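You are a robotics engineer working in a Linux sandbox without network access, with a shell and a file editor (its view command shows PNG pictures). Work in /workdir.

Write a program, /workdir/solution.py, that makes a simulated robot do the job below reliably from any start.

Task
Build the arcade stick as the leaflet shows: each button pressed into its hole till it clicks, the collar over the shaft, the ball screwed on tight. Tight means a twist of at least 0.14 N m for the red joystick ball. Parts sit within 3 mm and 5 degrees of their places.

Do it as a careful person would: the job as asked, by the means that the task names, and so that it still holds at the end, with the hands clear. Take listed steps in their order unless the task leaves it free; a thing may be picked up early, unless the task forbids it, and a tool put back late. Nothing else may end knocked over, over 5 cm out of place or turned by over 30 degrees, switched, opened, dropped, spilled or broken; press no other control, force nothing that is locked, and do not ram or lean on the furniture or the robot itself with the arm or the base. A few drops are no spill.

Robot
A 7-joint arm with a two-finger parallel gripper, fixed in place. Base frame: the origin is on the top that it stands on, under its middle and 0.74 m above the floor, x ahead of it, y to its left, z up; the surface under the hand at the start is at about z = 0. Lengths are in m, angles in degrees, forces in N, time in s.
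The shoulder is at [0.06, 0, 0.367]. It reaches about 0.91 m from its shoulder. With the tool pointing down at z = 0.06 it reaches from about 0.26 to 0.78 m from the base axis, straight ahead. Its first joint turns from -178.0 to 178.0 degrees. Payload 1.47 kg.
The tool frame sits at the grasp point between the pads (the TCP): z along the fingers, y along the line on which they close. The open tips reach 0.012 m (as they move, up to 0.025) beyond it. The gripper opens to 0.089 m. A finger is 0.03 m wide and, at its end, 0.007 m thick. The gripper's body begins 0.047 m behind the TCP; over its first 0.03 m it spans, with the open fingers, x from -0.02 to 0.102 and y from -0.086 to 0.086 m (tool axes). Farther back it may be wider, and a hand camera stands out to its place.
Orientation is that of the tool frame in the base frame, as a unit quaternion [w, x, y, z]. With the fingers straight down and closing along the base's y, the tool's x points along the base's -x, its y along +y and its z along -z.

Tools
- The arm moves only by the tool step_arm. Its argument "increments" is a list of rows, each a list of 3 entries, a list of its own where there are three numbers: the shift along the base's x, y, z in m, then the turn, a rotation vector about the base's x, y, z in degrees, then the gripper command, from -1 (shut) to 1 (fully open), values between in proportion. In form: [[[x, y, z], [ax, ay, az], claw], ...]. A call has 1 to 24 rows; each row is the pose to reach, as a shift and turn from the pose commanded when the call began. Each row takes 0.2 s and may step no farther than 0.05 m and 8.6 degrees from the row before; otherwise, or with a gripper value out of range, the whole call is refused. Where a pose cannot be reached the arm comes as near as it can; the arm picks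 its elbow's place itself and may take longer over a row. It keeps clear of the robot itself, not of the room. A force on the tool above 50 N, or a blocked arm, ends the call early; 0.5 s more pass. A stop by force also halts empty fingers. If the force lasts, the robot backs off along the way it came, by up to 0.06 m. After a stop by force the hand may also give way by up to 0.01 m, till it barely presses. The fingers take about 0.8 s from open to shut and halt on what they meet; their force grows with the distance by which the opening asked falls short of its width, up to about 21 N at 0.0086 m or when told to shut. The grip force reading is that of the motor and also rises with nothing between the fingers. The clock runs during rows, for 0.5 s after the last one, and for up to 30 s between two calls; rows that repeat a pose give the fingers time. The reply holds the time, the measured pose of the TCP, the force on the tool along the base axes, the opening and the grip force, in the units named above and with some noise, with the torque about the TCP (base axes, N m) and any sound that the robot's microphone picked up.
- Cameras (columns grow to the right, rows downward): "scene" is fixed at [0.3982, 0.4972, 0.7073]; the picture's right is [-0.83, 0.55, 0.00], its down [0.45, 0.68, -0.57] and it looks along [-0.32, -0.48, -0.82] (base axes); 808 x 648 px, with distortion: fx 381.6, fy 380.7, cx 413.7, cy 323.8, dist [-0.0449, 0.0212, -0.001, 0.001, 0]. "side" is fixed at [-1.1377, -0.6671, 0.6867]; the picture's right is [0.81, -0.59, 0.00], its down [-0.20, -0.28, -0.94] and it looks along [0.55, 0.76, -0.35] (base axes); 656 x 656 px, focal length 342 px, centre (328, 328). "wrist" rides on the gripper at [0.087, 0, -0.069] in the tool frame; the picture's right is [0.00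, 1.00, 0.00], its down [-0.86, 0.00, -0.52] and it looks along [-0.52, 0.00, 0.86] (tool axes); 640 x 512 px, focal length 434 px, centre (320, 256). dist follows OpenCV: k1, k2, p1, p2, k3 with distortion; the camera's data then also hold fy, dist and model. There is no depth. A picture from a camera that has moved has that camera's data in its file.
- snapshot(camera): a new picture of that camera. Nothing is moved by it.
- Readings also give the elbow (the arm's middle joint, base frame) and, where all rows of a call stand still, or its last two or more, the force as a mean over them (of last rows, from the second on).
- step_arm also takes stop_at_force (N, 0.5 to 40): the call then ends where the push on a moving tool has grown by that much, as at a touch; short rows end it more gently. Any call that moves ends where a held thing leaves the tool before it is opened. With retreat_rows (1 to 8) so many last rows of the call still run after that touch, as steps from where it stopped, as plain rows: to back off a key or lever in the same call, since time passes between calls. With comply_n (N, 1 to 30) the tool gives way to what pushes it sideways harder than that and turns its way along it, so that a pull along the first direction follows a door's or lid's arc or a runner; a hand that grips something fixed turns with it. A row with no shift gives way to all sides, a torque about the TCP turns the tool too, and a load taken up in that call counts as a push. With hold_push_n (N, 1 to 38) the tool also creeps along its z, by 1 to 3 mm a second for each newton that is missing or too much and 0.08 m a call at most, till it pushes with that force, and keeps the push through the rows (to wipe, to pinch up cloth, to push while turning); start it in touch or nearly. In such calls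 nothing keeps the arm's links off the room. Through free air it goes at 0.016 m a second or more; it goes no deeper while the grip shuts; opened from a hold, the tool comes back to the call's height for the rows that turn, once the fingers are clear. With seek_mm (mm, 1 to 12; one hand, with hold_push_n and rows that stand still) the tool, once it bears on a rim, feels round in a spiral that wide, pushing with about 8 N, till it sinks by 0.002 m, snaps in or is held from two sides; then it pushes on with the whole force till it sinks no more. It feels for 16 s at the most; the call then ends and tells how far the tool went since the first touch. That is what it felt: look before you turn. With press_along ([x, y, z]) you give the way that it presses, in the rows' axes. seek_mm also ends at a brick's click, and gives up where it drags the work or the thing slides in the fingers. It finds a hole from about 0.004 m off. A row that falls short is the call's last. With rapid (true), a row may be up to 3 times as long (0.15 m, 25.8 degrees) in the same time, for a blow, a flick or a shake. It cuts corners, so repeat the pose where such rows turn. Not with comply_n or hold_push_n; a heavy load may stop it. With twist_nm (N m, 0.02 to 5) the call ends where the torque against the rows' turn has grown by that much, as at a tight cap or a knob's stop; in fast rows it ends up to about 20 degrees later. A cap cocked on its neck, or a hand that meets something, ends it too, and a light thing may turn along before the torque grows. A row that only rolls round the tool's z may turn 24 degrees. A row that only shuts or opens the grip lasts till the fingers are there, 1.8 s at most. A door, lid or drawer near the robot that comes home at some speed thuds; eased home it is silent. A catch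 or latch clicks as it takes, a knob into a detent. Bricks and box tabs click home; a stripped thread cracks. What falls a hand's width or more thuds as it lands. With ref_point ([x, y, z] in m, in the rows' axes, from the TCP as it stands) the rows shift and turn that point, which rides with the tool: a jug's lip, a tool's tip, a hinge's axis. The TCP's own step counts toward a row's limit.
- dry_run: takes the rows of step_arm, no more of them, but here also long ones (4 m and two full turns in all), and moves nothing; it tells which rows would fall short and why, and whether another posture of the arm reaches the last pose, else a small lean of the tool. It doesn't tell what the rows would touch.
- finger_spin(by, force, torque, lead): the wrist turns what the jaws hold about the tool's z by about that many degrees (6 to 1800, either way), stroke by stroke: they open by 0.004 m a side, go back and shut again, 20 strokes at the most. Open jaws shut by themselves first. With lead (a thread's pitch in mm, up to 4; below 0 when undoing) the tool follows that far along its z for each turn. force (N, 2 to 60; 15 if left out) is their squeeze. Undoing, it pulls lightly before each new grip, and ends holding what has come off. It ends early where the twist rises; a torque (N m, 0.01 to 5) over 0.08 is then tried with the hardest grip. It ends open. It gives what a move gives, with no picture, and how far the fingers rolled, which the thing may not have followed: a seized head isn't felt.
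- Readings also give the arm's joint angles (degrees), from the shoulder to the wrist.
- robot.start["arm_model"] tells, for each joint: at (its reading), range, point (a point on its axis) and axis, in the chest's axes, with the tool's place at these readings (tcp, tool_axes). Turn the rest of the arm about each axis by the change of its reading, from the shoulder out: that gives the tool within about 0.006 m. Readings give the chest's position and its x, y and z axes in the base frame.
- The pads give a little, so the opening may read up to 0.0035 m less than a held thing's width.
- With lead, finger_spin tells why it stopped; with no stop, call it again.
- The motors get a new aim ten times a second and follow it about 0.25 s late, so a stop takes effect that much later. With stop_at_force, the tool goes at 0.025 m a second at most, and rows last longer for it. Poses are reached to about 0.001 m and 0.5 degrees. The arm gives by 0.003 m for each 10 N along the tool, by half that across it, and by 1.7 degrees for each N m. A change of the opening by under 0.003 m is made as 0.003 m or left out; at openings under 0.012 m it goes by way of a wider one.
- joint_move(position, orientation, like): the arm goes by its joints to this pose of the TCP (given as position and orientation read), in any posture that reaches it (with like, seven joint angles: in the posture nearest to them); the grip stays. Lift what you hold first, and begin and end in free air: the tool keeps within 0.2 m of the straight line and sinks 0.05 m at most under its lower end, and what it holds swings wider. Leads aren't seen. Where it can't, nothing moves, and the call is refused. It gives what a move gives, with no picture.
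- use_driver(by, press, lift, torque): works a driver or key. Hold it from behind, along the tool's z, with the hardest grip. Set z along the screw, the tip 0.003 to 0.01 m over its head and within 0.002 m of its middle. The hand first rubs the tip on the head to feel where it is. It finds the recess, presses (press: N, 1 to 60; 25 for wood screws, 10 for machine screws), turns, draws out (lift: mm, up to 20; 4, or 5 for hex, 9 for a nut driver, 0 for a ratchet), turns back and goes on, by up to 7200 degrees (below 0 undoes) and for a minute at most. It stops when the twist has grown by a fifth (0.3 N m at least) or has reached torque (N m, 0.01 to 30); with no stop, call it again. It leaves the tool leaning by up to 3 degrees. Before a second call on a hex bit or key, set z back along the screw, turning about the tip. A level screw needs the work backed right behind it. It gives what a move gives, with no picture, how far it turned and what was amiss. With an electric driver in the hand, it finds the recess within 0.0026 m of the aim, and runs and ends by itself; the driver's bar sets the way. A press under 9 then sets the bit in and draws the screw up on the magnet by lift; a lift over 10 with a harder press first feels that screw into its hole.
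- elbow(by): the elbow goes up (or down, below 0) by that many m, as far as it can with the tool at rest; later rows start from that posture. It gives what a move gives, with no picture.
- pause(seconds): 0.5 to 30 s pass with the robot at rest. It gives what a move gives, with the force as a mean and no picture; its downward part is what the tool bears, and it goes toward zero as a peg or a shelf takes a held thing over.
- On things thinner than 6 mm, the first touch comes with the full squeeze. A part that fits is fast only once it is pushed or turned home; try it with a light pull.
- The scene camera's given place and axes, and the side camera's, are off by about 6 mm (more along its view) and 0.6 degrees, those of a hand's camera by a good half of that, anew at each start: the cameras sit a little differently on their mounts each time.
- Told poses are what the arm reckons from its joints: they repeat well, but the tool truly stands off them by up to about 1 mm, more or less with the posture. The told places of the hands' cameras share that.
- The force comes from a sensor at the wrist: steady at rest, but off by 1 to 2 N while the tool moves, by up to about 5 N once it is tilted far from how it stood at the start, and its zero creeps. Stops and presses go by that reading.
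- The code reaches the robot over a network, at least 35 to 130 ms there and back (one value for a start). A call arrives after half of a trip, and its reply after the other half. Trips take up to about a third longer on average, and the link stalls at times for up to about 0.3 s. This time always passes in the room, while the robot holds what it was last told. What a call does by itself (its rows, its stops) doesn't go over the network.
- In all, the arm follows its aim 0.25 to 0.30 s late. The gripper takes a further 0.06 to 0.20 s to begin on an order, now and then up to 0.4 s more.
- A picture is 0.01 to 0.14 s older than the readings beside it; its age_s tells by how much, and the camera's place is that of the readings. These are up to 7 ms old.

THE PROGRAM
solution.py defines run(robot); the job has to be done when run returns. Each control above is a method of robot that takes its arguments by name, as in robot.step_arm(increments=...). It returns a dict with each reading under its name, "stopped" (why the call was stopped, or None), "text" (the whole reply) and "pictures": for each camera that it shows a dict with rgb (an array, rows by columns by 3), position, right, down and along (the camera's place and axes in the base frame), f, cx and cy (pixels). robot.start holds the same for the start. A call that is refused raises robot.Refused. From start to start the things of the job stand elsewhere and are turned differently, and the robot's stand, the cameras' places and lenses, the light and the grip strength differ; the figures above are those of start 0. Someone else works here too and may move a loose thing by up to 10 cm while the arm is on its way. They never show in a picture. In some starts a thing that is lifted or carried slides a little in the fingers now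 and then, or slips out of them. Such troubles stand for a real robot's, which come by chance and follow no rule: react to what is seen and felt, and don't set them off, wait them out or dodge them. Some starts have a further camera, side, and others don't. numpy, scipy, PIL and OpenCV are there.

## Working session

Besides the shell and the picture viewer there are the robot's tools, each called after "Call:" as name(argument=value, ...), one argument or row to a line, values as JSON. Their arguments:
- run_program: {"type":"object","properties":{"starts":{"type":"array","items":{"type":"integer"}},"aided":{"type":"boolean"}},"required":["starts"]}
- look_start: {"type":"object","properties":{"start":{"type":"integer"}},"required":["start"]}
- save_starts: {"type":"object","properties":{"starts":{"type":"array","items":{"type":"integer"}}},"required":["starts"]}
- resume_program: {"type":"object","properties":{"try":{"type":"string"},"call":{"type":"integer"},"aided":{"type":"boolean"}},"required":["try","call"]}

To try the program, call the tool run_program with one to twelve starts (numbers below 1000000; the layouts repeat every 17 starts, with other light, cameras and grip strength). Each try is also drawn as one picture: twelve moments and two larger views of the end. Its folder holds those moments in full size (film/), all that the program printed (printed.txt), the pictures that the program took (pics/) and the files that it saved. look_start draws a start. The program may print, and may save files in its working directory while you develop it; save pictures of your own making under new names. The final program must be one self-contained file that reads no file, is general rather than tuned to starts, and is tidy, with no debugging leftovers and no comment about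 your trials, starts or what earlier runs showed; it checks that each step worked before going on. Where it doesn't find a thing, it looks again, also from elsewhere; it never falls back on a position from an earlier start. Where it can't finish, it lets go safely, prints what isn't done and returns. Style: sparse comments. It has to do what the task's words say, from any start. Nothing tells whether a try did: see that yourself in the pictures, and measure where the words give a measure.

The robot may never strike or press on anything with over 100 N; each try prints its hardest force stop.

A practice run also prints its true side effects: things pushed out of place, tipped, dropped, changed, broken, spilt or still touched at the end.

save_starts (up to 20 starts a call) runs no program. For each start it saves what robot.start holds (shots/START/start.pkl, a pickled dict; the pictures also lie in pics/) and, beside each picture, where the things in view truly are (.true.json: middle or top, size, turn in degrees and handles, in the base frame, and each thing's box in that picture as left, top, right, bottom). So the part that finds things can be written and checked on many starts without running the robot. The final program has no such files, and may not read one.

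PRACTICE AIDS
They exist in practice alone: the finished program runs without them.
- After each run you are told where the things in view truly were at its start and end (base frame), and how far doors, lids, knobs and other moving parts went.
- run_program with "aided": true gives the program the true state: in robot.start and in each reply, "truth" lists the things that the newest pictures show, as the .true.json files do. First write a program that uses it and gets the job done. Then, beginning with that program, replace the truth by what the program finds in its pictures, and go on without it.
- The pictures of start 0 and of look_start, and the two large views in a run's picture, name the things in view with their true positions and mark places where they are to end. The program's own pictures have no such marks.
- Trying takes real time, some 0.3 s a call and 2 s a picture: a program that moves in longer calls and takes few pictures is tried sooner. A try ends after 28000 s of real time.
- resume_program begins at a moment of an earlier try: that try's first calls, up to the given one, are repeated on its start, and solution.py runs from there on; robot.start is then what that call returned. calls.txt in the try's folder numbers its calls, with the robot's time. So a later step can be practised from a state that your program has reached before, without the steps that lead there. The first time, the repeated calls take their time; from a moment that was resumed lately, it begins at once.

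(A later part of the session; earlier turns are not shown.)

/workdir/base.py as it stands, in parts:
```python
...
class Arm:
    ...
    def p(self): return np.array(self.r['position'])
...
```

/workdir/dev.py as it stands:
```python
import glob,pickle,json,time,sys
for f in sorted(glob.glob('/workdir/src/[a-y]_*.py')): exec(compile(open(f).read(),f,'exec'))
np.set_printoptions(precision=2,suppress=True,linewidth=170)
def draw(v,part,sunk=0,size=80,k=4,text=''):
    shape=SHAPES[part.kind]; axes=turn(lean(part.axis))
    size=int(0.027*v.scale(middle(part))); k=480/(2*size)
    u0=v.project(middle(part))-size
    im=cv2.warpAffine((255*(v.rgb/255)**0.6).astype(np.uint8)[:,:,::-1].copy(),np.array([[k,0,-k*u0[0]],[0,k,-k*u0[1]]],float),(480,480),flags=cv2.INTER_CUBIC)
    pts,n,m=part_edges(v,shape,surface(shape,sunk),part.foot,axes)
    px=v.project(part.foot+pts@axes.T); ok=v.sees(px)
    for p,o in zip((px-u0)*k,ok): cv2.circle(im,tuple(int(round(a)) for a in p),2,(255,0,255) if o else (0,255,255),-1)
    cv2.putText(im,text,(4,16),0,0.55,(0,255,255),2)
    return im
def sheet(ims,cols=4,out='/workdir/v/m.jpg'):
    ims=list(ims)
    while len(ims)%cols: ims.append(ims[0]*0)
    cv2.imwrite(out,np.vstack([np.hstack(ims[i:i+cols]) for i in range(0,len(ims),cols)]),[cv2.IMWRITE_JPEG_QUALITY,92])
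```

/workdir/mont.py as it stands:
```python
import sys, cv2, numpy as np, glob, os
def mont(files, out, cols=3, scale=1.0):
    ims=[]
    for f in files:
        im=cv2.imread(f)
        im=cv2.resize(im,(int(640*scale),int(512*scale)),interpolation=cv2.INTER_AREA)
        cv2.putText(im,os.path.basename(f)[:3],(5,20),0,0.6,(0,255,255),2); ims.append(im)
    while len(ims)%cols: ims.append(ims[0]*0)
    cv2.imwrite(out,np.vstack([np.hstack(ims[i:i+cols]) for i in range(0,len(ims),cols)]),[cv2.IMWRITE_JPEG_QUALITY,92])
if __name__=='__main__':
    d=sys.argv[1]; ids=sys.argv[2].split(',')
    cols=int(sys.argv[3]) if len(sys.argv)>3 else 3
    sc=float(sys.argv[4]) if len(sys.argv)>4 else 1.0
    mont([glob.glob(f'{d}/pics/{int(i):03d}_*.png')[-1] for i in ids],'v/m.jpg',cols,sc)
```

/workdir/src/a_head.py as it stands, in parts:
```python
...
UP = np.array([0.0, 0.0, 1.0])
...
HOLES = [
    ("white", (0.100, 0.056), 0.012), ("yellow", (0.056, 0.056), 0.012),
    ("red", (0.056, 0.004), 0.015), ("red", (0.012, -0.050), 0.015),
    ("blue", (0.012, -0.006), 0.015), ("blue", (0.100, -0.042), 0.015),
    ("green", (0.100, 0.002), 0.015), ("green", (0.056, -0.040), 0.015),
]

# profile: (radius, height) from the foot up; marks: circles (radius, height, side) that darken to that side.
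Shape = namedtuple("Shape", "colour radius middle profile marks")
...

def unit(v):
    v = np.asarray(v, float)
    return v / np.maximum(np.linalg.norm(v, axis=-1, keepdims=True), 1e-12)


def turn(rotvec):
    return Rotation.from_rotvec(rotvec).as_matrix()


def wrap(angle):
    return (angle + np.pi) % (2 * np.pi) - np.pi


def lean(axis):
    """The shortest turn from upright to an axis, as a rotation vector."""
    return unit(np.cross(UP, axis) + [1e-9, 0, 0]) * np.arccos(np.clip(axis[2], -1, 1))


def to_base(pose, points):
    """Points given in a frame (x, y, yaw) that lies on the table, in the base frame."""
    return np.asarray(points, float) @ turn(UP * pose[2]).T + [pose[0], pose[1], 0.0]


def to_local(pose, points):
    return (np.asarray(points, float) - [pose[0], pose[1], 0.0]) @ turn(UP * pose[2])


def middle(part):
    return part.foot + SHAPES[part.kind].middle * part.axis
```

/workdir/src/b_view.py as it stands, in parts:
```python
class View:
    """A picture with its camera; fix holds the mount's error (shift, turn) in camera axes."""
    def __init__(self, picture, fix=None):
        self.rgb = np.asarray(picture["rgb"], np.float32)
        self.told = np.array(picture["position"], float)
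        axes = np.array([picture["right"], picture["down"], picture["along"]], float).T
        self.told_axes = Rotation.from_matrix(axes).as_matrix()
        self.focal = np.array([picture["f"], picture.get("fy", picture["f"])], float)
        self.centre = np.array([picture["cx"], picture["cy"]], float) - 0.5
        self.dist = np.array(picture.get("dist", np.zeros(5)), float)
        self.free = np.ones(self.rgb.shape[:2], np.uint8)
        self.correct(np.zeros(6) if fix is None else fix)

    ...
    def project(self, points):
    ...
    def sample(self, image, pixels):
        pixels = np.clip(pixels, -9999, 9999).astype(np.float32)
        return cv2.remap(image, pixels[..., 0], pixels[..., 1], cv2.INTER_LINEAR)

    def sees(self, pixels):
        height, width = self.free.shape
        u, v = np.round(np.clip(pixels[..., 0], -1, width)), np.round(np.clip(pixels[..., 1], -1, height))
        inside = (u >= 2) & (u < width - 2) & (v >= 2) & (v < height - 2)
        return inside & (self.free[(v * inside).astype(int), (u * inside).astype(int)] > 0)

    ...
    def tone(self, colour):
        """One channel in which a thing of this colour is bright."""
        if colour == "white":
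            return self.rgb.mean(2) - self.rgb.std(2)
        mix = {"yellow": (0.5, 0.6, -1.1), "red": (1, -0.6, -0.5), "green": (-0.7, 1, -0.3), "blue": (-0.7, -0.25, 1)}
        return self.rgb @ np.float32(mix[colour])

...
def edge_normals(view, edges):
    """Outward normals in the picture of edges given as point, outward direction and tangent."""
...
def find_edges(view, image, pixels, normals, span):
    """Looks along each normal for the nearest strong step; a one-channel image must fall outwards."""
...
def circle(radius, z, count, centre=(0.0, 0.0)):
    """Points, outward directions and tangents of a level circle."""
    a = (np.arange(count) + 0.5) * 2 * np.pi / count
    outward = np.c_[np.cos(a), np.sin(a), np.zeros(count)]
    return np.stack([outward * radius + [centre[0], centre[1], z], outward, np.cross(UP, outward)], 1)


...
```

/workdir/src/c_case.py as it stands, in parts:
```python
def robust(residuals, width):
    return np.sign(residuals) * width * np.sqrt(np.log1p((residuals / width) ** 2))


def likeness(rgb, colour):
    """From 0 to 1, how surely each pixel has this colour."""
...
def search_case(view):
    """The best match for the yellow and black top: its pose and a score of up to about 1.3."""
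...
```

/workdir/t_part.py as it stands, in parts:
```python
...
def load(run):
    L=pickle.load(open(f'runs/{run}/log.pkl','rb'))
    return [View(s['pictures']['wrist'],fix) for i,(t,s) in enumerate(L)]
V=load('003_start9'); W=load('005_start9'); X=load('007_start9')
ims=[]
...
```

View /workdir/v/m.jpg

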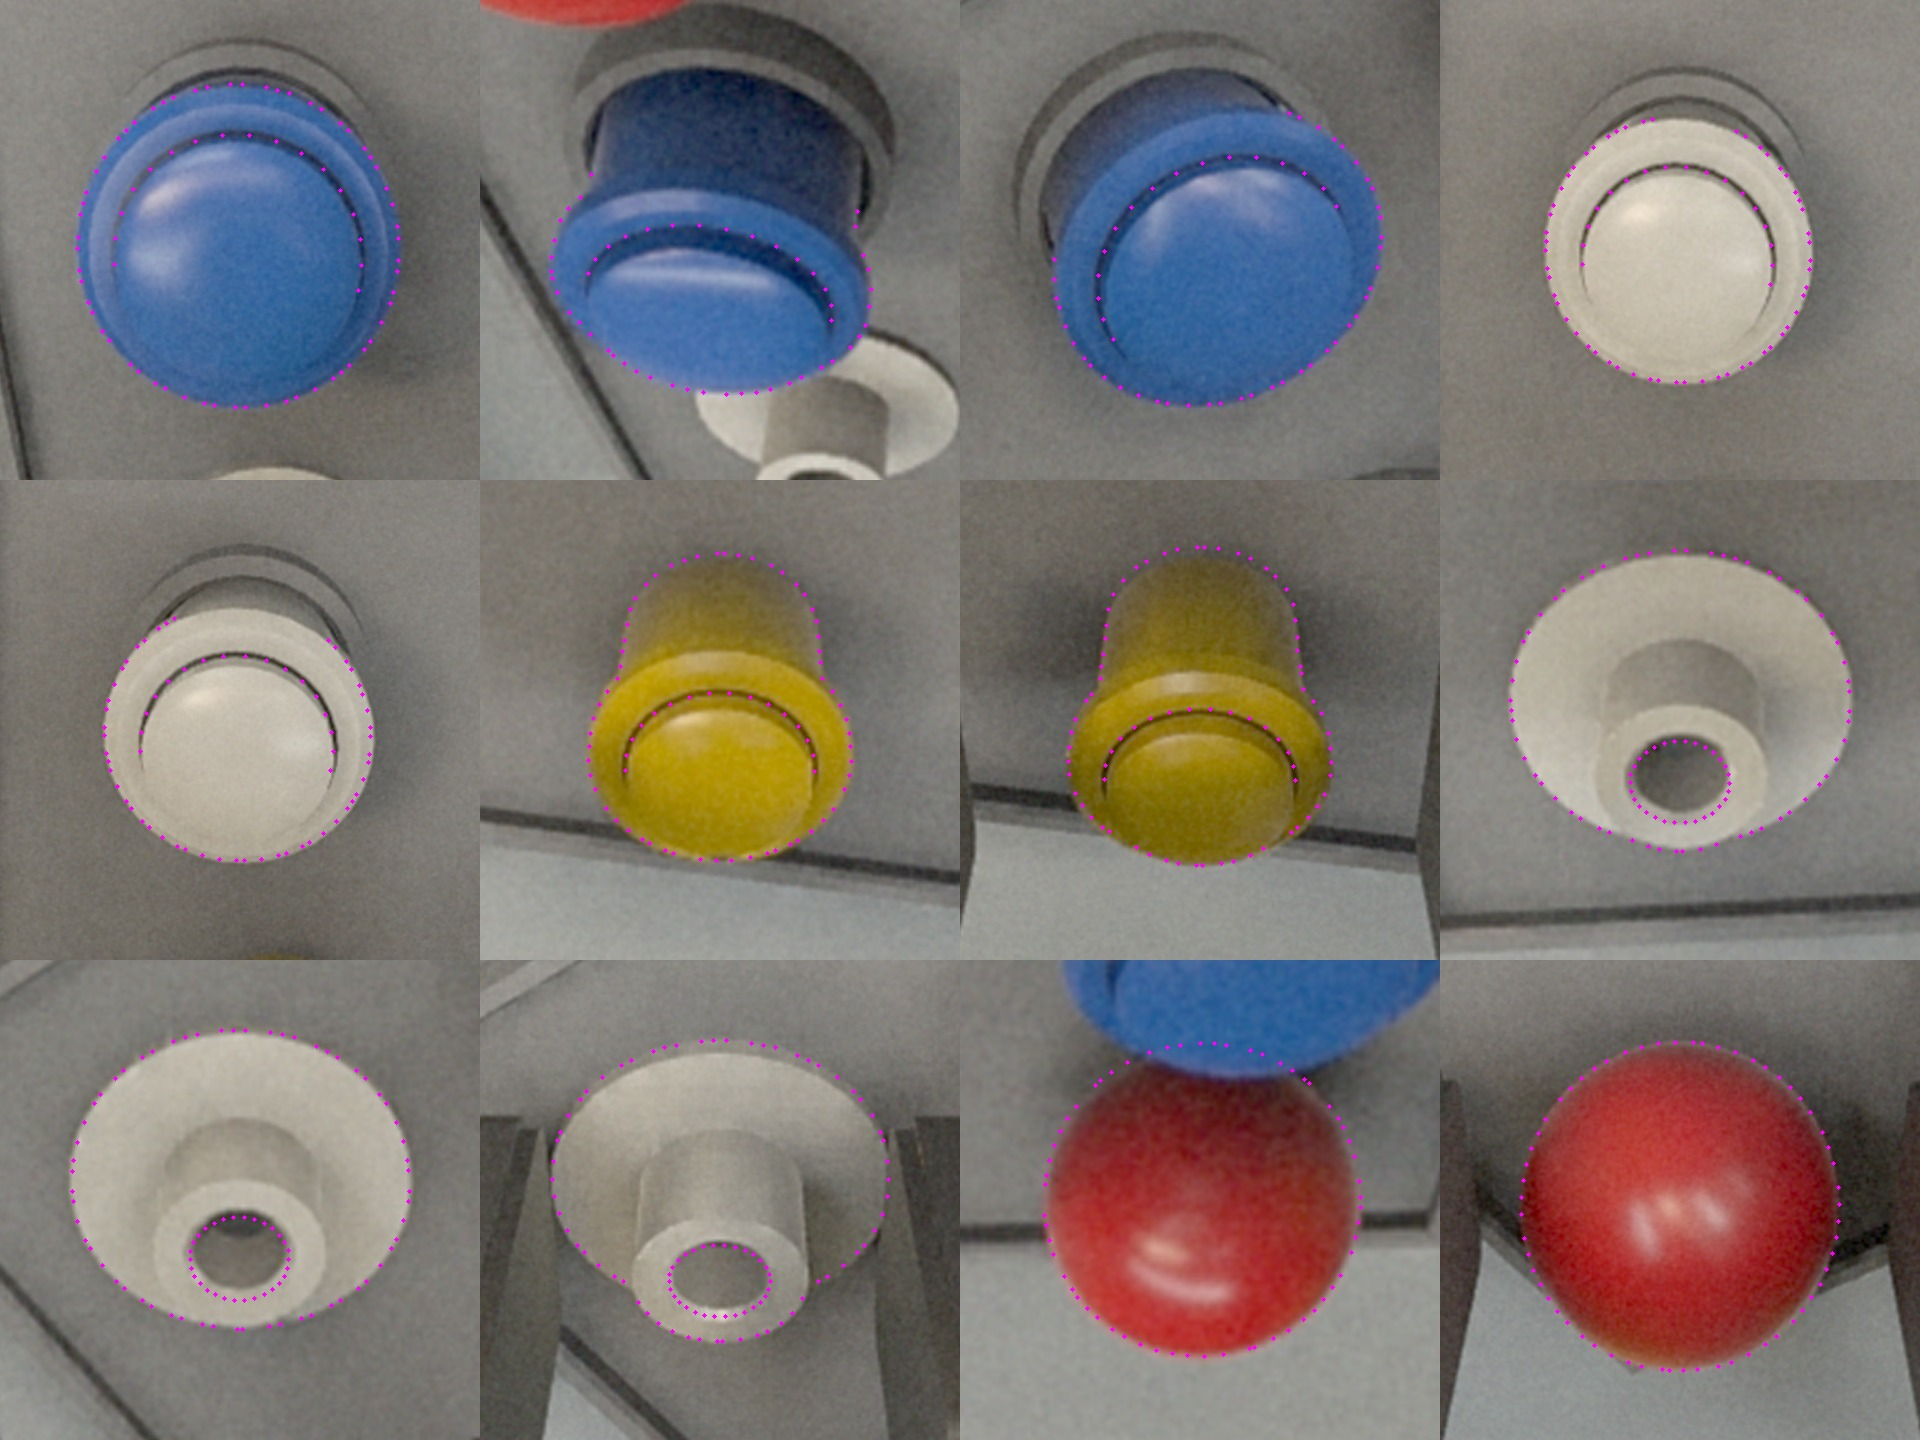

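```bash
cd /workdir; cat > cal_part3.py <<'E'
exec(open('dev.py').read())
fix=pickle.load(open('cal.pkl','rb'))[28:34]
def load(run):
    L=pickle.load(open(f'runs/{run}/log.pkl','rb'))
    return [View(s['pictures']['wrist'],fix) for i,(t,s) in enumerate(L)]
V=load('003_start9'); W=load('005_start9'); X=load('007_start9')
def cal(colour,p,vs,circs):
    # circs: r,z,side,lo,hi (range of cos to eye), lum
    x0=np.r_[p[:2],np.array([c[:2] for c in circs]).ravel(),np.zeros(2*len(vs))]; x=x0.copy()
    sig=np.r_[0.003,0.003,[0.002]*(2*len(circs)),[0.00015]*(2*len(vs))]
    def ring(x,i,j):
        k=2+2*len(circs)+2*j
        e=circle(x[2+2*i],p[2]+x[3+2*i],60,x[:2]+x[k:k+2]); e[:,1]*=circs[i][2]; return e
    for span in (4,3,2,2):
        obs=[]
        for j,v in enumerate(vs):
            for i,c in enumerate(circs):
                e=ring(x,i,j); n=edge_normals(v,e)
                t,s,seen=find_edges(v,v.rgb.mean(2) if c[5] else v.tone(colour),v.project(e[:,0]),n,span)
                cs=e[:,1]*c[2]@unit(v.eye-np.array(p)-[0,0,c[1]])
                ok=seen&(s>7)&(cs>c[3])&(cs<c[4]); obs.append((j,i,t[ok],n[ok],ok,s[ok]))
        res=lambda x:[np.sum((vs[j].project(ring(x,i,j)[ok,0])-t)*n,1) for j,i,t,n,ok,_ in obs]
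        x=least_squares(lambda x:np.r_[robust(np.concatenate(res(x)),0.5),0.5*(x-x0)/sig],x,x_scale=sig).x
    print(colour,(x[:2]-p[:2])*1000,x[2:2+2*len(circs)].reshape(-1,2).tolist() and x[2:2+2*len(circs)]*1000, x[2+2*len(circs):]*1000)
    R=res(x)
    for i in range(len(circs)): print('   ',[(len(r),round(float(np.median(r)),1),round(float(np.median(abs(r))),1),int(np.median(o[5]))) for r,o in zip(R,obs) if o[1]==i and len(r)])
b=lambda R:[(R,0.0243,1,-0.3,1,0),(R-0.004,0.027,-1,-0.05,1,1),(R-0.0045,0.027,1,0.05,1,1)][:2]
cal('blue',[0.323,0.4515,0.005],[V[8],V[9],V[11],X[0],X[1],X[3]],b(0.017))
cal('blue',[0.319,0.5235,0.005],[V[8],V[9],V[10],V[11],X[6],X[3]],b(0.017))
cal('white',[0.322,-0.069,0.005],[V[12],V[13],W[0],W[1],W[2]],b(0.014))
cal('yellow',[0.377,-0.065,0.005],[V[12],V[13],W[0],W[1],W[2]],b(0.014))
cal('white',[0.378,0.455,0.005],[V[8],V[9],V[10],V[11],X[0],X[1]],[(0.019,0.002,1,-0.35,1,0),(0.0052,0.016,-1,-1,1,0),(0.009,0.016,1,0.15,1,0)])
# ball
vs=[V[8],V[9],V[10],V[11],X[6]]
def rim(v,c,r):
    d=v.eye-c; D=np.linalg.norm(d); A=turn(lean(d/D))
    e=circle(r*np.sqrt(1-(r/D)**2),r*r/D,60)@A.T; e[:,0]+=c; return e
for mode in ('tone','rgb'):
  x=np.array([0.374,0.527,0.0215,0.0172])
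  for span in (6,3,2,2):
    obs=[]
    for v in vs:
        e=rim(v,x[:3],x[3]); n=edge_normals(v,e); t,s,seen=find_edges(v,v.tone('red') if mode=='tone' else v.rgb,v.project(e[:,0]),n,span); ok=seen&(s>8); obs.append((t[ok],n[ok],ok))
    res=lambda x:[np.sum((v.project(rim(v,x[:3],x[3])[ok,0])-t)*n,1) for v,(t,n,ok) in zip(vs,obs)]
    x=least_squares(lambda x:robust(np.concatenate(res(x)),0.5),x,x_scale=1e-3).x
  print(x*1000,[(len(r),round(float(np.median(r)),1),round(float(np.median(abs(r))),1)) for r in res(x)])
E
python3 cal_part3.py
```

```text
blue [-0.31 -0.36] [17.02 24.92 13.28 26.33] [ 0.14  0.33  0.16 -0.17  0.04 -0.07 -0.06 -0.03  0.04  0.07 -0.32 -0.15]
    [(54, -0.1, 0.1, 39), (60, 0.0, 0.1, 40), (37, 0.1, 0.2, 30), (42, 0.0, 0.1, 32), (32, -0.0, 0.2, 35), (35, 0.0, 0.2, 49)]
    [(33, -0.8, 0.8, 34), (33, -0.0, 0.1, 25), (31, 0.0, 0.1, 26), (32, -0.0, 0.1, 23), (32, 0.1, 0.1, 31), (32, 0.0, 0.1, 29)]
blue [-0.77 -0.41] [17.05 24.78 13.29 26.16] [ 0.02  0.32  0.1  -0.14 -0.24  0.05  0.09 -0.08  0.19 -0.22 -0.16  0.06]
    [(60, -0.1, 0.1, 38), (42, 0.1, 0.1, 35), (60, 0.0, 0.1, 36), (34, 0.2, 0.2, 26), (34, -0.2, 0.2, 30), (34, 0.1, 0.3, 45)]
    [(34, -0.2, 0.2, 22), (32, 0.0, 0.1, 25), (34, -0.0, 0.1, 24), (31, 0.0, 0.1, 22), (32, 0.0, 0.1, 27), (31, -0.1, 0.2, 31)]
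white [0.09 0.03] [14.12 24.75 10.34 26.42] [-0.17 -0.01  0.02  0.06 -0.01  0.09  0.03 -0.04  0.14 -0.09]
    [(60, 0.0, 0.1, 71), (60, 0.0, 0.1, 66), (60, -0.0, 0.1, 76), (60, 0.0, 0.1, 67), (48, -0.0, 0.1, 60)]
    [(33, -0.0, 0.1, 73), (33, -0.0, 0.1, 95), (35, 0.1, 0.1, 75), (33, -0.1, 0.1, 95), (32, 0.0, 0.1, 90)]
yellow [-0.68 -0.23] [13.92 25.15 10.3  26.69] [-0.1   0.04 -0.01  0.07  0.01  0.04 -0.01 -0.05  0.11 -0.1 ]
    [(44, -0.0, 0.1, 87), (40, -0.0, 0.2, 62), (44, -0.1, 0.1, 81), (38, 0.0, 0.1, 45), (33, 0.1, 0.2, 26)]
    [(32, -0.1, 0.2, 56), (32, -0.0, 0.1, 44), (32, -0.1, 0.1, 46), (32, 0.0, 0.1, 40), (32, 0.0, 0.1, 36)]
white [-0.26 -0.29] [19.08  2.39  4.95 15.12  9.   15.86] [ 0.13  0.32  0.1  -0.25 -0.23  0.01 -0.09 -0.12 -0.07 -0.04  0.16  0.08]
    [(47, 0.0, 0.1, 71), (44, 0.0, 0.1, 56), (41, -0.0, 0.1, 75), (24, -0.0, 0.1, 64), (44, -0.0, 0.1, 61), (40, -0.0, 0.2, 38)]
    [(60, -0.2, 0.2, 98), (60, 0.0, 0.1, 62), (60, -0.1, 0.1, 80), (60, -0.5, 0.5, 86), (60, 0.1, 0.1, 57), (60, 0.1, 0.1, 46)]
    [(24, -0.0, 0.1, 81), (22, 0.1, 0.1, 41), (26, -0.1, 0.1, 81), (27, -0.0, 0.1, 78), (25, 0.1, 0.1, 30), (24, -0.0, 0.2, 33)]
[373.73 526.68  20.89  17.37] [(60, 0.3, 0.4), (60, 0.0, 0.2), (60, 0.0, 0.6), (53, 0.1, 0.2), (60, -0.3, 0.5)]
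[373.77 526.66  20.95  17.27] [(60, 0.3, 0.5), (60, 0.1, 0.3), (60, -0.1, 0.6), (53, 0.1, 0.3), (58, -0.4, 0.6)]
```

```bash
cd /workdir; python3 - <<'E'
s=open('/workdir/src/a_head.py').read()
old=s[s.index('# profile:'):s.index('def unit')]
new='''# profile: (radius, height) from the foot up. rings: sharp circles on the top as (radius, height, the side
# to which they darken, the least cosine between their outward direction and the eye).
Shape = namedtuple("Shape", "colour radius middle profile rings")
Part = namedtuple("Part", "kind foot axis share")
FLANGE = 0.022


def button_shape(colour, hole):
    body, rim, cap = hole - 0.0005, hole + 0.002, hole - 0.0024
    profile = [(body, 0), (body, FLANGE), (rim, FLANGE), (rim, 0.0249), (cap, 0.0264), (cap, 0.029),
               (0.6 * cap, 0.0304), (0, 0.031)]
    return Shape(colour, rim, 0.017, profile, [(rim, 0.0249, 1, -0.3), (rim - 0.0037, 0.0264, -1, -0.05)])


SHAPES = {colour: button_shape(colour, radius) for colour, _, radius in HOLES}
SHAPES["collar"] = Shape("white", 0.019, 0.005, [(0.019, 0.001), (0.019, 0.0024), (0.009, 0.0024), (0.009, 0.016)],
                         [(0.019, 0.0024, 1, -0.35), (0.009, 0.016, 1, 0.15), (0.005, 0.0152, -1, -1)])
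SHAPES["ball"] = Shape("red", 0.0175, 0.016, [(0.0173 * np.sin(a), 0.016 - 0.0173 * np.cos(a))
                                              for a in np.linspace(0.4, np.pi, 40)], [])


'''
s=s.replace(old,new)
open('/workdir/src/a_head.py','w').write(s)
s=open('/workdir/src/b_view.py').read()
s=s.replace('''        self.told = np''','''        self.grey = self.rgb.mean(2)
        self.told = np''').replace("return self.rgb.mean(2) - self.rgb.std(2)","return self.grey - self.rgb.std(2)")
open('/workdir/src/b_view.py','w').write(s)
E
cat > src/d_part.py <<'E'


def surface(shape):
    profile = np.array(shape.profile)
    between = [a + k * (b - a) for a, b in zip(profile, profile[1:]) if b[1] - a[1] > 0.004
               for k in np.linspace(0.1, 0.9, 9)]
    profile = np.array([*profile, *between])
    return (profile[:, None, :1] * circle(1.0, 0.0, 90)[:, 0] + profile[:, None, 1:] * UP).reshape(-1, 3)


def part_edges(view, shape, foot, axes):
    """A part's rings where its top faces the eye, else its outline: points (part frame), normals, sides."""
    eye = unit((view.eye - foot - shape.middle * axes[:, 2]) @ axes)
    if shape.rings and eye[2] > 0.3:
        rings = [(edge, side) for radius, height, side, least in shape.rings
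                 for edge in circle(radius, height, 48) if edge[1] @ eye > least]
        local, sides = (np.array(column) for column in zip(*rings))
        edges = local @ axes.T
        edges[:, 0] += foot
        return local[:, 0], edge_normals(view, edges) * sides[:, None], sides
    skin = surface(shape)
    pixels = view.project(foot + skin @ axes.T)
    spokes = pixels - (pixels.min(0) + pixels.max(0)) / 2
    sector = np.floor(np.arctan2(spokes[:, 1], spokes[:, 0]) * 30 / np.pi)
    order = np.lexsort((np.linalg.norm(spokes, axis=1), sector))
    rim = order[np.r_[np.diff(sector[order]) > 0, True]]
    along = unit(np.roll(pixels[rim], -1, 0) - np.roll(pixels[rim], 1, 0))
    return skin[rim], np.c_[along[:, 1], -along[:, 0]], np.ones(len(rim))


def fit_part(view, part, spread, reach=0.005):
    """Fits a part to its edges; spread tells how far it may be off across, in height and in tilt."""
    shape = SHAPES[part.kind]
    tone, centre, start = view.tone(shape.colour), middle(part), turn(lean(part.axis))
    scale, spread = view.scale(centre), np.array(spread)[[0, 0, 1, 2, 2, 2]]
    x = np.zeros(6)

    def placed(x):
        axes = turn(x[3:]) @ start
        return centre + x[:3] - shape.middle * axes[:, 2], axes

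    def misses(x):
        foot, axes = placed(x)
        return np.sum((view.project(foot + points @ axes.T) - targets) * normals, 1)

    for span in np.geomspace(max(reach * scale, 3), 2, 4):
        foot, axes = placed(x)
        points, normals, sides = part_edges(view, shape, foot, axes)
        pixels = view.project(foot + points @ axes.T)
        targets, strength, seen = find_edges(view, tone, pixels, normals, span)
        inner = sides < 0
        if inner.any():
            targets[inner], strength[inner], _ = find_edges(view, view.grey, pixels[inner], normals[inner], span)
        good = seen & (strength > 5)
        if good.sum() < 12:
            return part._replace(share=0.0)
        weight = good * np.sqrt(np.minimum(strength / np.median(strength[good]), 1))
        x = least_squares(lambda x: np.r_[weight * robust(misses(x), span / 3), 0.7 * x / spread],
                          x, x_scale=spread, max_nfev=6).x
    met = good & (abs(misses(x)) < (0.8 if inner.any() else 1.3))
    share = min(met[group].sum() / max(seen[group].sum(), 0.6 * group.sum()) for group in (inner, ~inner) if group.any())
    foot, axes = placed(x)
    return Part(part.kind, foot, axes[:, 2], float(share))
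E
sed -i 's/def draw(v,part,sunk=0,/def draw(v,part,/; s/part_edges(v,shape,surface(shape,sunk),part.foot,axes)/part_edges(v,shape,part.foot,axes)/' dev.py
cat > t_part.py <<'E'
exec(open('dev.py').read())
fix=pickle.load(open('cal.pkl','rb'))[28:34]
def load(run):
    L=pickle.load(open(f'runs/{run}/log.pkl','rb'))
    return [View(s['pictures']['wrist'],fix) for i,(t,s) in enumerate(L)]
V=load('003_start9'); W=load('005_start9'); X=load('007_start9')
ims=[]
for kind,p,vs in [('blue',[0.3227,0.4511,0.005],[V[8],V[9],V[11],X[0],X[1],X[3]]),('white',[0.322,-0.069,0.005],[V[12],V[13],W[1],W[2]]),('yellow',[0.3763,-0.0652,0.005],[V[12],V[13],W[1],W[2],W[3]]),('collar',[0.3777,0.4547,0.005],[V[8],V[9],X[0],X[1]]),('ball',[0.3737,0.5267,0.005],[V[8],V[9],V[11],X[6]])]:
    for j,v in enumerate(vs):
        t=time.time()
        a=fit_part(v,Part(kind,np.array(p)+[0.002,-0.001,0],UP,0),(0.005,1e-5,1e-4))
        t=time.time()-t
        b=fit_part(v,a,(0.005,0.005,1e-4),0.002)
        c=fit_part(v,a,(0.005,0.005,0.2),0.002)
        far=[np.linalg.norm(fit_part(v,Part(kind,np.array(p)+0.004*np.array([np.cos(q),np.sin(q),0]),UP,0),(0.005,1e-5,1e-4)).foot-a.foot)<3e-4 for q in np.arange(8)*np.pi/4]
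        print(kind,(a.foot-p)*1000,round(a.share,2),'|',(b.foot-p)*1000,round(b.share,2),'|',(c.foot-p)*1000,np.degrees(c.axis[:2]),round(c.share,2),round(t,3),sum(far))
E
python3 t_part.py
```

```text
blue [ 0.19  0.43 -0.  ] 0.46 | [ 0.2   0.42 -0.05] 0.46 | [-0.56 -0.14  0.26] [1.76 1.5 ] 0.69 0.082 8
blue [ 0.17 -0.13  0.  ] 1.0 | [ 0.13 -0.13  0.14] 1.0 | [ 0.02 -0.01  0.22] [ 0.21 -0.27] 1.0 0.037 8
blue [-0.03 -0.03 -0.  ] 1.0 | [ 0.33 -0.14 -0.33] 1.0 | [-0.14 -0.2  -0.35] [0.76 0.16] 1.0 0.043 8
blue [-0.07 -0.01  0.  ] 0.94 | [-0.07 -0.06  0.11] 0.94 | [-0.13 -0.44  0.22] [0.18 0.65] 0.94 0.062 8
blue [0.03 0.07 0.  ] 0.84 | [ 0.05 -0.08  0.21] 0.84 | [-0.05  0.11  0.18] [ 0.2  -0.27] 0.84 0.068 8
blue [-0.4  -0.23 -0.  ] 0.9 | [-0.36  0.18 -0.32] 0.9 | [-0.5  -0.99 -0.31] [0.18 1.68] 0.9 0.069 8
white [-0.15  0.04  0.  ] 1.0 | [-0.49  0.25  1.45] 1.0 | [-1.6   0.93  2.75] [ 1.77 -1.1 ] 1.0 0.089 8
white [0.04 0.11 0.  ] 0.94 | [-0.13  0.13  0.72] 0.96 | [-0.32  0.17  0.83] [ 0.36 -0.09] 0.96 0.078 8
white [ 0.05 -0.01  0.  ] 0.96 | [-0.12  0.02  0.7 ] 0.96 | [-0.33  0.05  0.82] [ 0.4  -0.07] 0.96 0.075 8
white [ 0.13 -0.05  0.  ] 0.95 | [-0.03 -0.03  0.58] 0.95 | [-0.12  0.02  0.61] [ 0.17 -0.11] 0.95 0.097 8
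yellow [ 0.05 -0.03 -0.  ] 1.0 | [ 0.46 -0.15 -0.94] 1.0 | [-0.97  0.21 -0.07] [ 2.04 -0.48] 1.0 0.04 8
yellow [ 0.19  0.04 -0.  ] 0.88 | [ 0.24  0.04 -0.09] 0.88 | [ 0.19  0.2  -0.08] [ 0.08 -0.36] 0.88 0.064 8
yellow [ 0.19 -0.09 -0.  ] 0.88 | [ 0.38 -0.08 -0.28] 0.88 | [ 0.02  0.13 -0.2 ] [ 0.56 -0.47] 0.88 0.056 8
yellow [ 0.39 -0.13 -0.  ] 0.84 | [ 0.71 -0.14 -0.37] 0.84 | [ 0.77 -0.09 -0.35] [-0.13 -0.11] 0.84 0.057 8
yellow [ 0.45 -0.39 -0.  ] 0.52 | [ 1.07 -0.38 -0.73] 0.55 | [ 0.81 -0.85 -0.35] [-0.1   0.87] 0.55 0.05 7
collar [ 0.12  0.35 -0.  ] 1.0 | [0.11 0.35 0.03] 1.0 | [0.1  0.36 0.05] [-0.04 -0.03] 1.0 0.061 8
collar [ 0.07 -0.26  0.  ] 0.94 | [-0.04 -0.26  0.17] 0.94 | [-0.02 -0.26  0.17] [-0.08  0.  ] 0.94 0.098 8
collar [-0.07 -0.1   0.  ] 1.0 | [-0.19 -0.3   0.41] 1.0 | [-0.15 -0.23  0.41] [-0.18 -0.31] 1.0 0.087 8
collar [0.17 0.   0.  ] 0.83 | [ 0.06 -0.17  0.23] 0.83 | [ 0.08 -0.17  0.22] [-0.08  0.01] 0.83 0.087 8
ball [-0.11  0.34 -0.  ] 1.0 | [ 0.76  0.61 -1.68] 1.0 | [ 0.9   0.95 -1.46] [-0.92 -1.35] 1.0 0.056 8
ball [ 0.01 -0.01  0.  ] 1.0 | [-0.28 -0.25  0.4 ] 1.0 | [-0.45 -1.32  0.64] [0.08 3.38] 1.0 0.062 8
ball [ 0.11 -0.11 -0.  ] 0.87 | [ 0.43 -0.05 -0.17] 0.87 | [ 0.87 -0.61 -0.02] [-2.16  1.94] 0.88 0.074 8
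ball [ 0.11 -0.38  0.  ] 0.93 | [-0.32 -1.    0.78] 0.98 | [ 0.24 -1.34  0.92] [-2.24  0.81] 0.98 0.072 8
```

```bash
cd /workdir; sed -i 's/met = good \& (abs(misses(x)) < (0.8 if inner.any() else 1.3))/met = good \& (abs(misses(x)) < 1.2)/' src/d_part.py
cat > src/e_leaflet.py <<'E'


# The leaflet's frame lies under the middle of its foot, y pointing behind it.
LEAFLET_HALF, LEAFLET_SLANT, LEAFLET_SLOPE = 0.21, 0.30, np.radians(60)

# Its larger pictures: left, right, bottom, top (cm, along the board), brightness, yellowness.
LEAFLET_PRINT = [
    (9, 15.8, 1.2, 8, 0.1, 0), (4.5, 9, 1.2, 8, 0.5, 1), (-12, -4.5, 2, 7, 0.1, 0), (-15.5, -11, 3, 8, 0.5, 1),
    (-16.5, -11, 19, 23, 0.1, 0), (-19.5, -16, 20.5, 24.5, 0.5, 1), (-10, -2, 18.5, 22, 0.5, 0),
    (3, 10, 18.5, 24, 0.5, 0), (-19, -11, 9.5, 16, 0.5, 0), (14, 19, 19, 23, 0.5, 0),
    (-8, -1, 9.5, 15, 0.7, 0.7), (3, 8, 9.5, 14, 0.7, 0.7),
]


def on_leaflet(u, w):
    return np.stack([u, w * np.cos(LEAFLET_SLOPE), 0.005 + w * np.sin(LEAFLET_SLOPE)], -1)


def search_leaflet(views, case):
    """Matches the leaflet's print in the space behind the case: its pose and a score of up to 1."""
    pose, ranges = np.r_[to_base(case, [0, 0.17, 0])[:2], case[2]], np.array([0.2, 0.12, 0.55])
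    for pitch, counts in ((2.0, (21, 17, 13)), (1.0, (9, 9, 9)), (1.0, (7, 7, 7))):
        u, w = (a.ravel() for a in np.meshgrid(np.arange(-23 + pitch / 2, 23, pitch), np.arange(pitch / 2, 32, pitch)))
        wanted = np.where(((abs(u) < 21) & (w < 30))[:, None], [1.0, 0.0], [0.4, 0.0])
        for left, right, bottom, top, *looks in LEAFLET_PRINT:
            wanted[(u > left) & (u < right) & (w > bottom) & (w < top)] = looks
        grid = np.stack(np.meshgrid(*(np.linspace(-r, r, n) for r, n in zip(ranges, counts))), -1).reshape(-1, 3)
        poses = np.c_[to_base(pose, grid * [1, 1, 0])[:, :2], pose[2] + grid[:, 2]]
        board = on_leaflet(u / 100, w / 100)
        points = np.array([to_base(p, board) for p in poses])
        total, weight = np.zeros(len(poses)), np.full(len(poses), 0.15 * len(u))
        for view in views:
            pixels = view.project(points)
            facing = np.cross(points[:, 5] - points[:, 0], points[:, -1] - points[:, 0])
            seen = view.sees(pixels) & (np.sum(unit(facing) * unit(view.eye - points[:, len(u) // 2]), 1) > 0.15)[:, None]
            image = cv2.GaussianBlur(np.dstack([view.grey, likeness(view.rgb, "yellow")]), (0, 0), 2 * pitch)
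            mask, count = seen[..., None], np.maximum(seen.sum(1), 1)
            a, b = ((x - (x * mask).sum(1, keepdims=True) / count[:, None, None]) * mask
                    for x in (view.sample(image, pixels), wanted[None]))
            match = (a * b).sum(1) / np.sqrt((a * a).sum(1) * (b * b).sum(1) + 1e-3)
            total, weight = total + count * (match @ [0.6, 0.4]), weight + count
        best = np.argmax(total / weight)
        pose, ranges = poses[best], 2.4 * ranges / (np.array(counts) - 1)
    return pose, float(total[best] / weight[best])
E
cat >> dev.py <<'E'
def truth_of(k):
    T={}
    for f in sorted(glob.glob(f'/workdir/shots/{k}/pics/*.true.json')):
        for t in json.load(open(f))['things']: T[(t['name'],tuple(t['centre']))]=t
    return list(T.values())
def named(T,n): return [t for t in T if n in t['name']]
def leaf_truth(T):
    t=named(T,'leaflet')[0]; y=np.radians(t['yaw']); return np.r_[to_base([*t['centre'][:2],y],[0,-0.0965,0])[:2],y]
E
cat > t_leaf2.py <<'E'
exec(open('dev.py').read())
for k in range(17):
    s=pickle.load(open(f'shots/{k}/start.pkl','rb')); T=truth_of(k)
    v=View(s['pictures']['scene']); case,sc=search_case(v)
    t=time.time(); p,score=search_leaflet([v],case); t=time.time()-t
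    L=leaf_truth(T)
    print(k,to_local(L,[*p[:2],0])[:2]*1000,round(np.degrees(wrap(p[2]-L[2])),1),round(score,2),round(t,1))
E
python3 t_leaf2.py
```

```text
0 [ -7.51 -17.73] 0.6 0.68 2.3Traceback (most recent call last):
  File "/workdir/t_leaf2.py", line 6, in <module>
    L=leaf_truth(T)
  File "<string>", line 25, in leaf_truth
IndexError: list index out of range
```

```bash
cd /workdir; sed -i "s/    L=leaf_truth(T)/    if not named(T,'leaflet'): print(k,'none',p,score); continue\n    L=leaf_truth(T)/" t_leaf2.py; python3 t_leaf2.py; python3 - <<'E'
import sys; sys.path.insert(0,'/workdir')
from mont import mont
import cv2,numpy as np,pickle
ims=[]
for k in range(17):
    s=pickle.load(open(f'/workdir/shots/{k}/start.pkl','rb'))
    im=cv2.resize(s['pictures']['scene']['rgb'][:,:,::-1].copy(),(384,308),interpolation=cv2.INTER_AREA); cv2.putText(im,str(k),(5,20),0,0.7,(0,255,255),2); ims.append(im)
ims+= [ims[0]*0]*3
cv2.imwrite('/workdir/v/m.jpg',np.vstack([np.hstack(ims[i:i+5]) for i in range(0,20,5)]))
E
```

```text
0 [ -7.51 -17.73] 0.6 0.68 2.3
1 none [ 0.42 -0.25  3.93] 0.6939255833469942
2 [-10.06  -4.76] 0.4 0.67 2.3
3 none [0.46 0.2  4.69] 0.7073518464670978
4 none [0.48 0.22 4.76] 0.684891800433716
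5 [-2.18  2.83] 0.1 0.66 1.9
6 none [0.42 0.19 4.69] 0.6858285259675319
7 [ 1.67 -3.95] -0.7 0.64 1.5
8 [-7.35 -0.17] 0.6 0.62 1.8
9 [0.09 0.95] 0.2 0.67 1.9
10 none [ 0.48 -0.2   3.9 ] 0.6555863399155953
11 [ 3.93 16.09] -1.7 0.65 1.8
12 none [ 0.47 -0.2   4.01] 0.6734339056852416
13 [-10.26   0.52] -0.2 0.67 2.0
14 [ 1.54 -4.03] -1.2 0.68 1.9
15 [6.75 3.11] -0.8 0.7 2.1
16 none [ 0.57 -0.13  3.9 ] 0.6728849703305869
```

View /workdir/v/m.jpg

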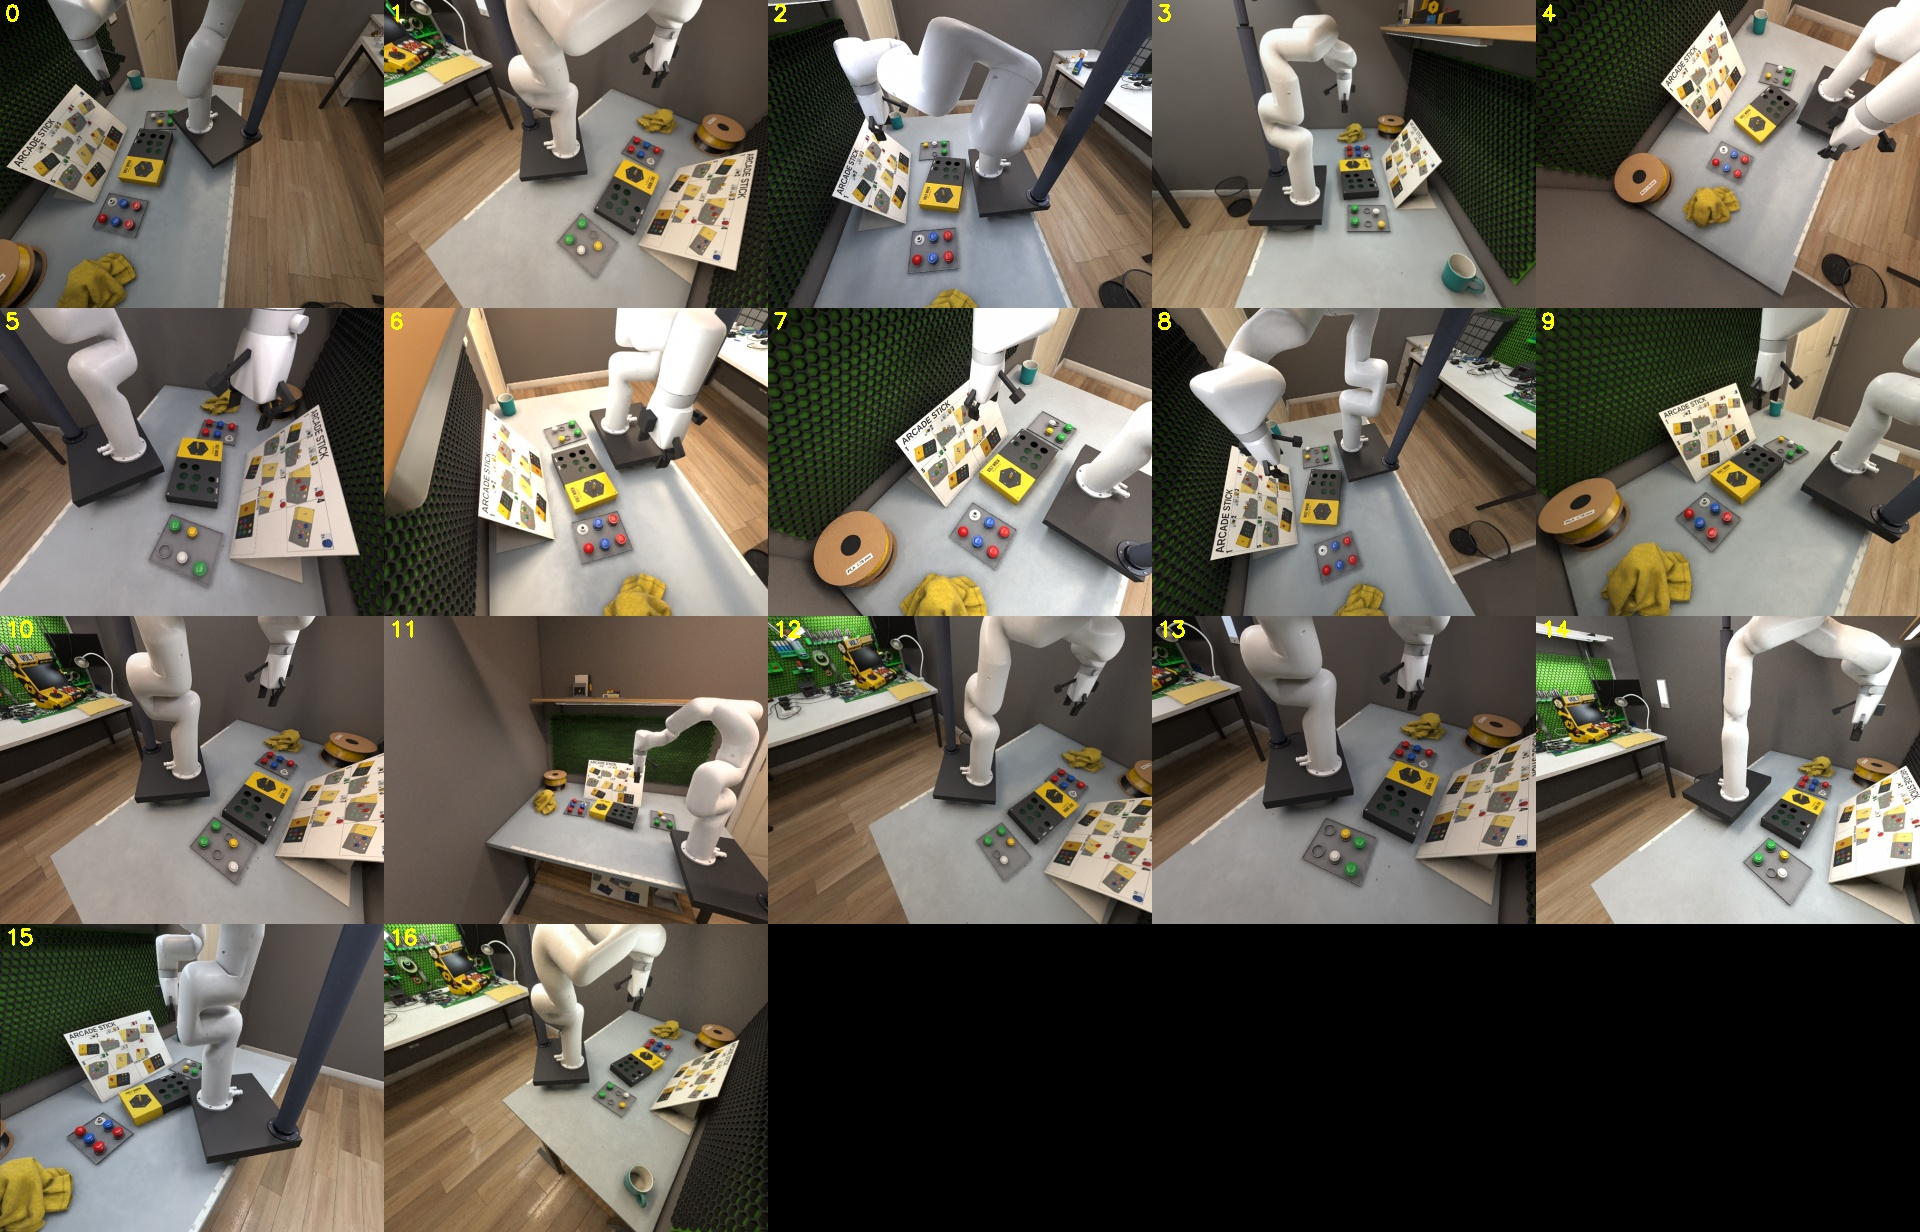

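```bash
cd /workdir; cat > t_plate.py <<'E'
exec(open('dev.py').read())
def box(lo,hi):
    c=np.array([[x,y,z] for x in (lo[0],hi[0]) for y in (lo[1],hi[1]) for z in (lo[2],hi[2])])
    return [(c[i],c[j]) for i in range(8) for j in range(i) if bin(i^j).count('1')==1]
def show(v,segs,centre,size,k):
    u0=v.project(np.array(centre))-size
    im=cv2.warpAffine((255*(v.rgb/255)**0.6).astype(np.uint8)[:,:,::-1].copy(),np.array([[k,0,-k*u0[0]],[0,k,-k*u0[1]]],float),(480,480),flags=cv2.INTER_CUBIC)
    for a,b in segs:
        p=((v.project(np.array([a,b]))-u0)*k).astype(int); cv2.line(im,tuple(p[0].tolist()),tuple(p[1].tolist()),(255,0,255),1)
    return im
ims=[]
for k in (0,8,6,9,5,15):
    s=pickle.load(open(f'shots/{k}/start.pkl','rb')); v=View(s['pictures']['scene'])
    ims.append(show(v,box((-0.145,-0.13,0.08),(0.14,0.23,0.10)),(0.05,0.0,0.1),150,1.6))
for k in (5,7,9,13,6,12):
    s=pickle.load(open(f'shots/{k}/start.pkl','rb')); v=View(s['pictures']['scene'])
    q=s['orientation']; R=Rotation.from_quat([*q[1:],q[0]]).as_matrix(); p=np.array(s['position'])
    segs=box((-0.02,-0.086,-0.077),(0.02,0.086,-0.047))+box((0.07,-0.045,-0.095),(0.115,0.045,-0.05))+box((-0.075,-0.03,-0.15),(-0.03,0.03,-0.08))+box((-0.015,0.0445,-0.03),(0.015,0.0515,0.012))
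    ims.append(show(v,[(p+R@a,p+R@b) for a,b in segs],p+R@[0.02,0,-0.07],80,3))
sheet(ims,4)
E
python3 t_plate.py
```

```text
(no output)
```

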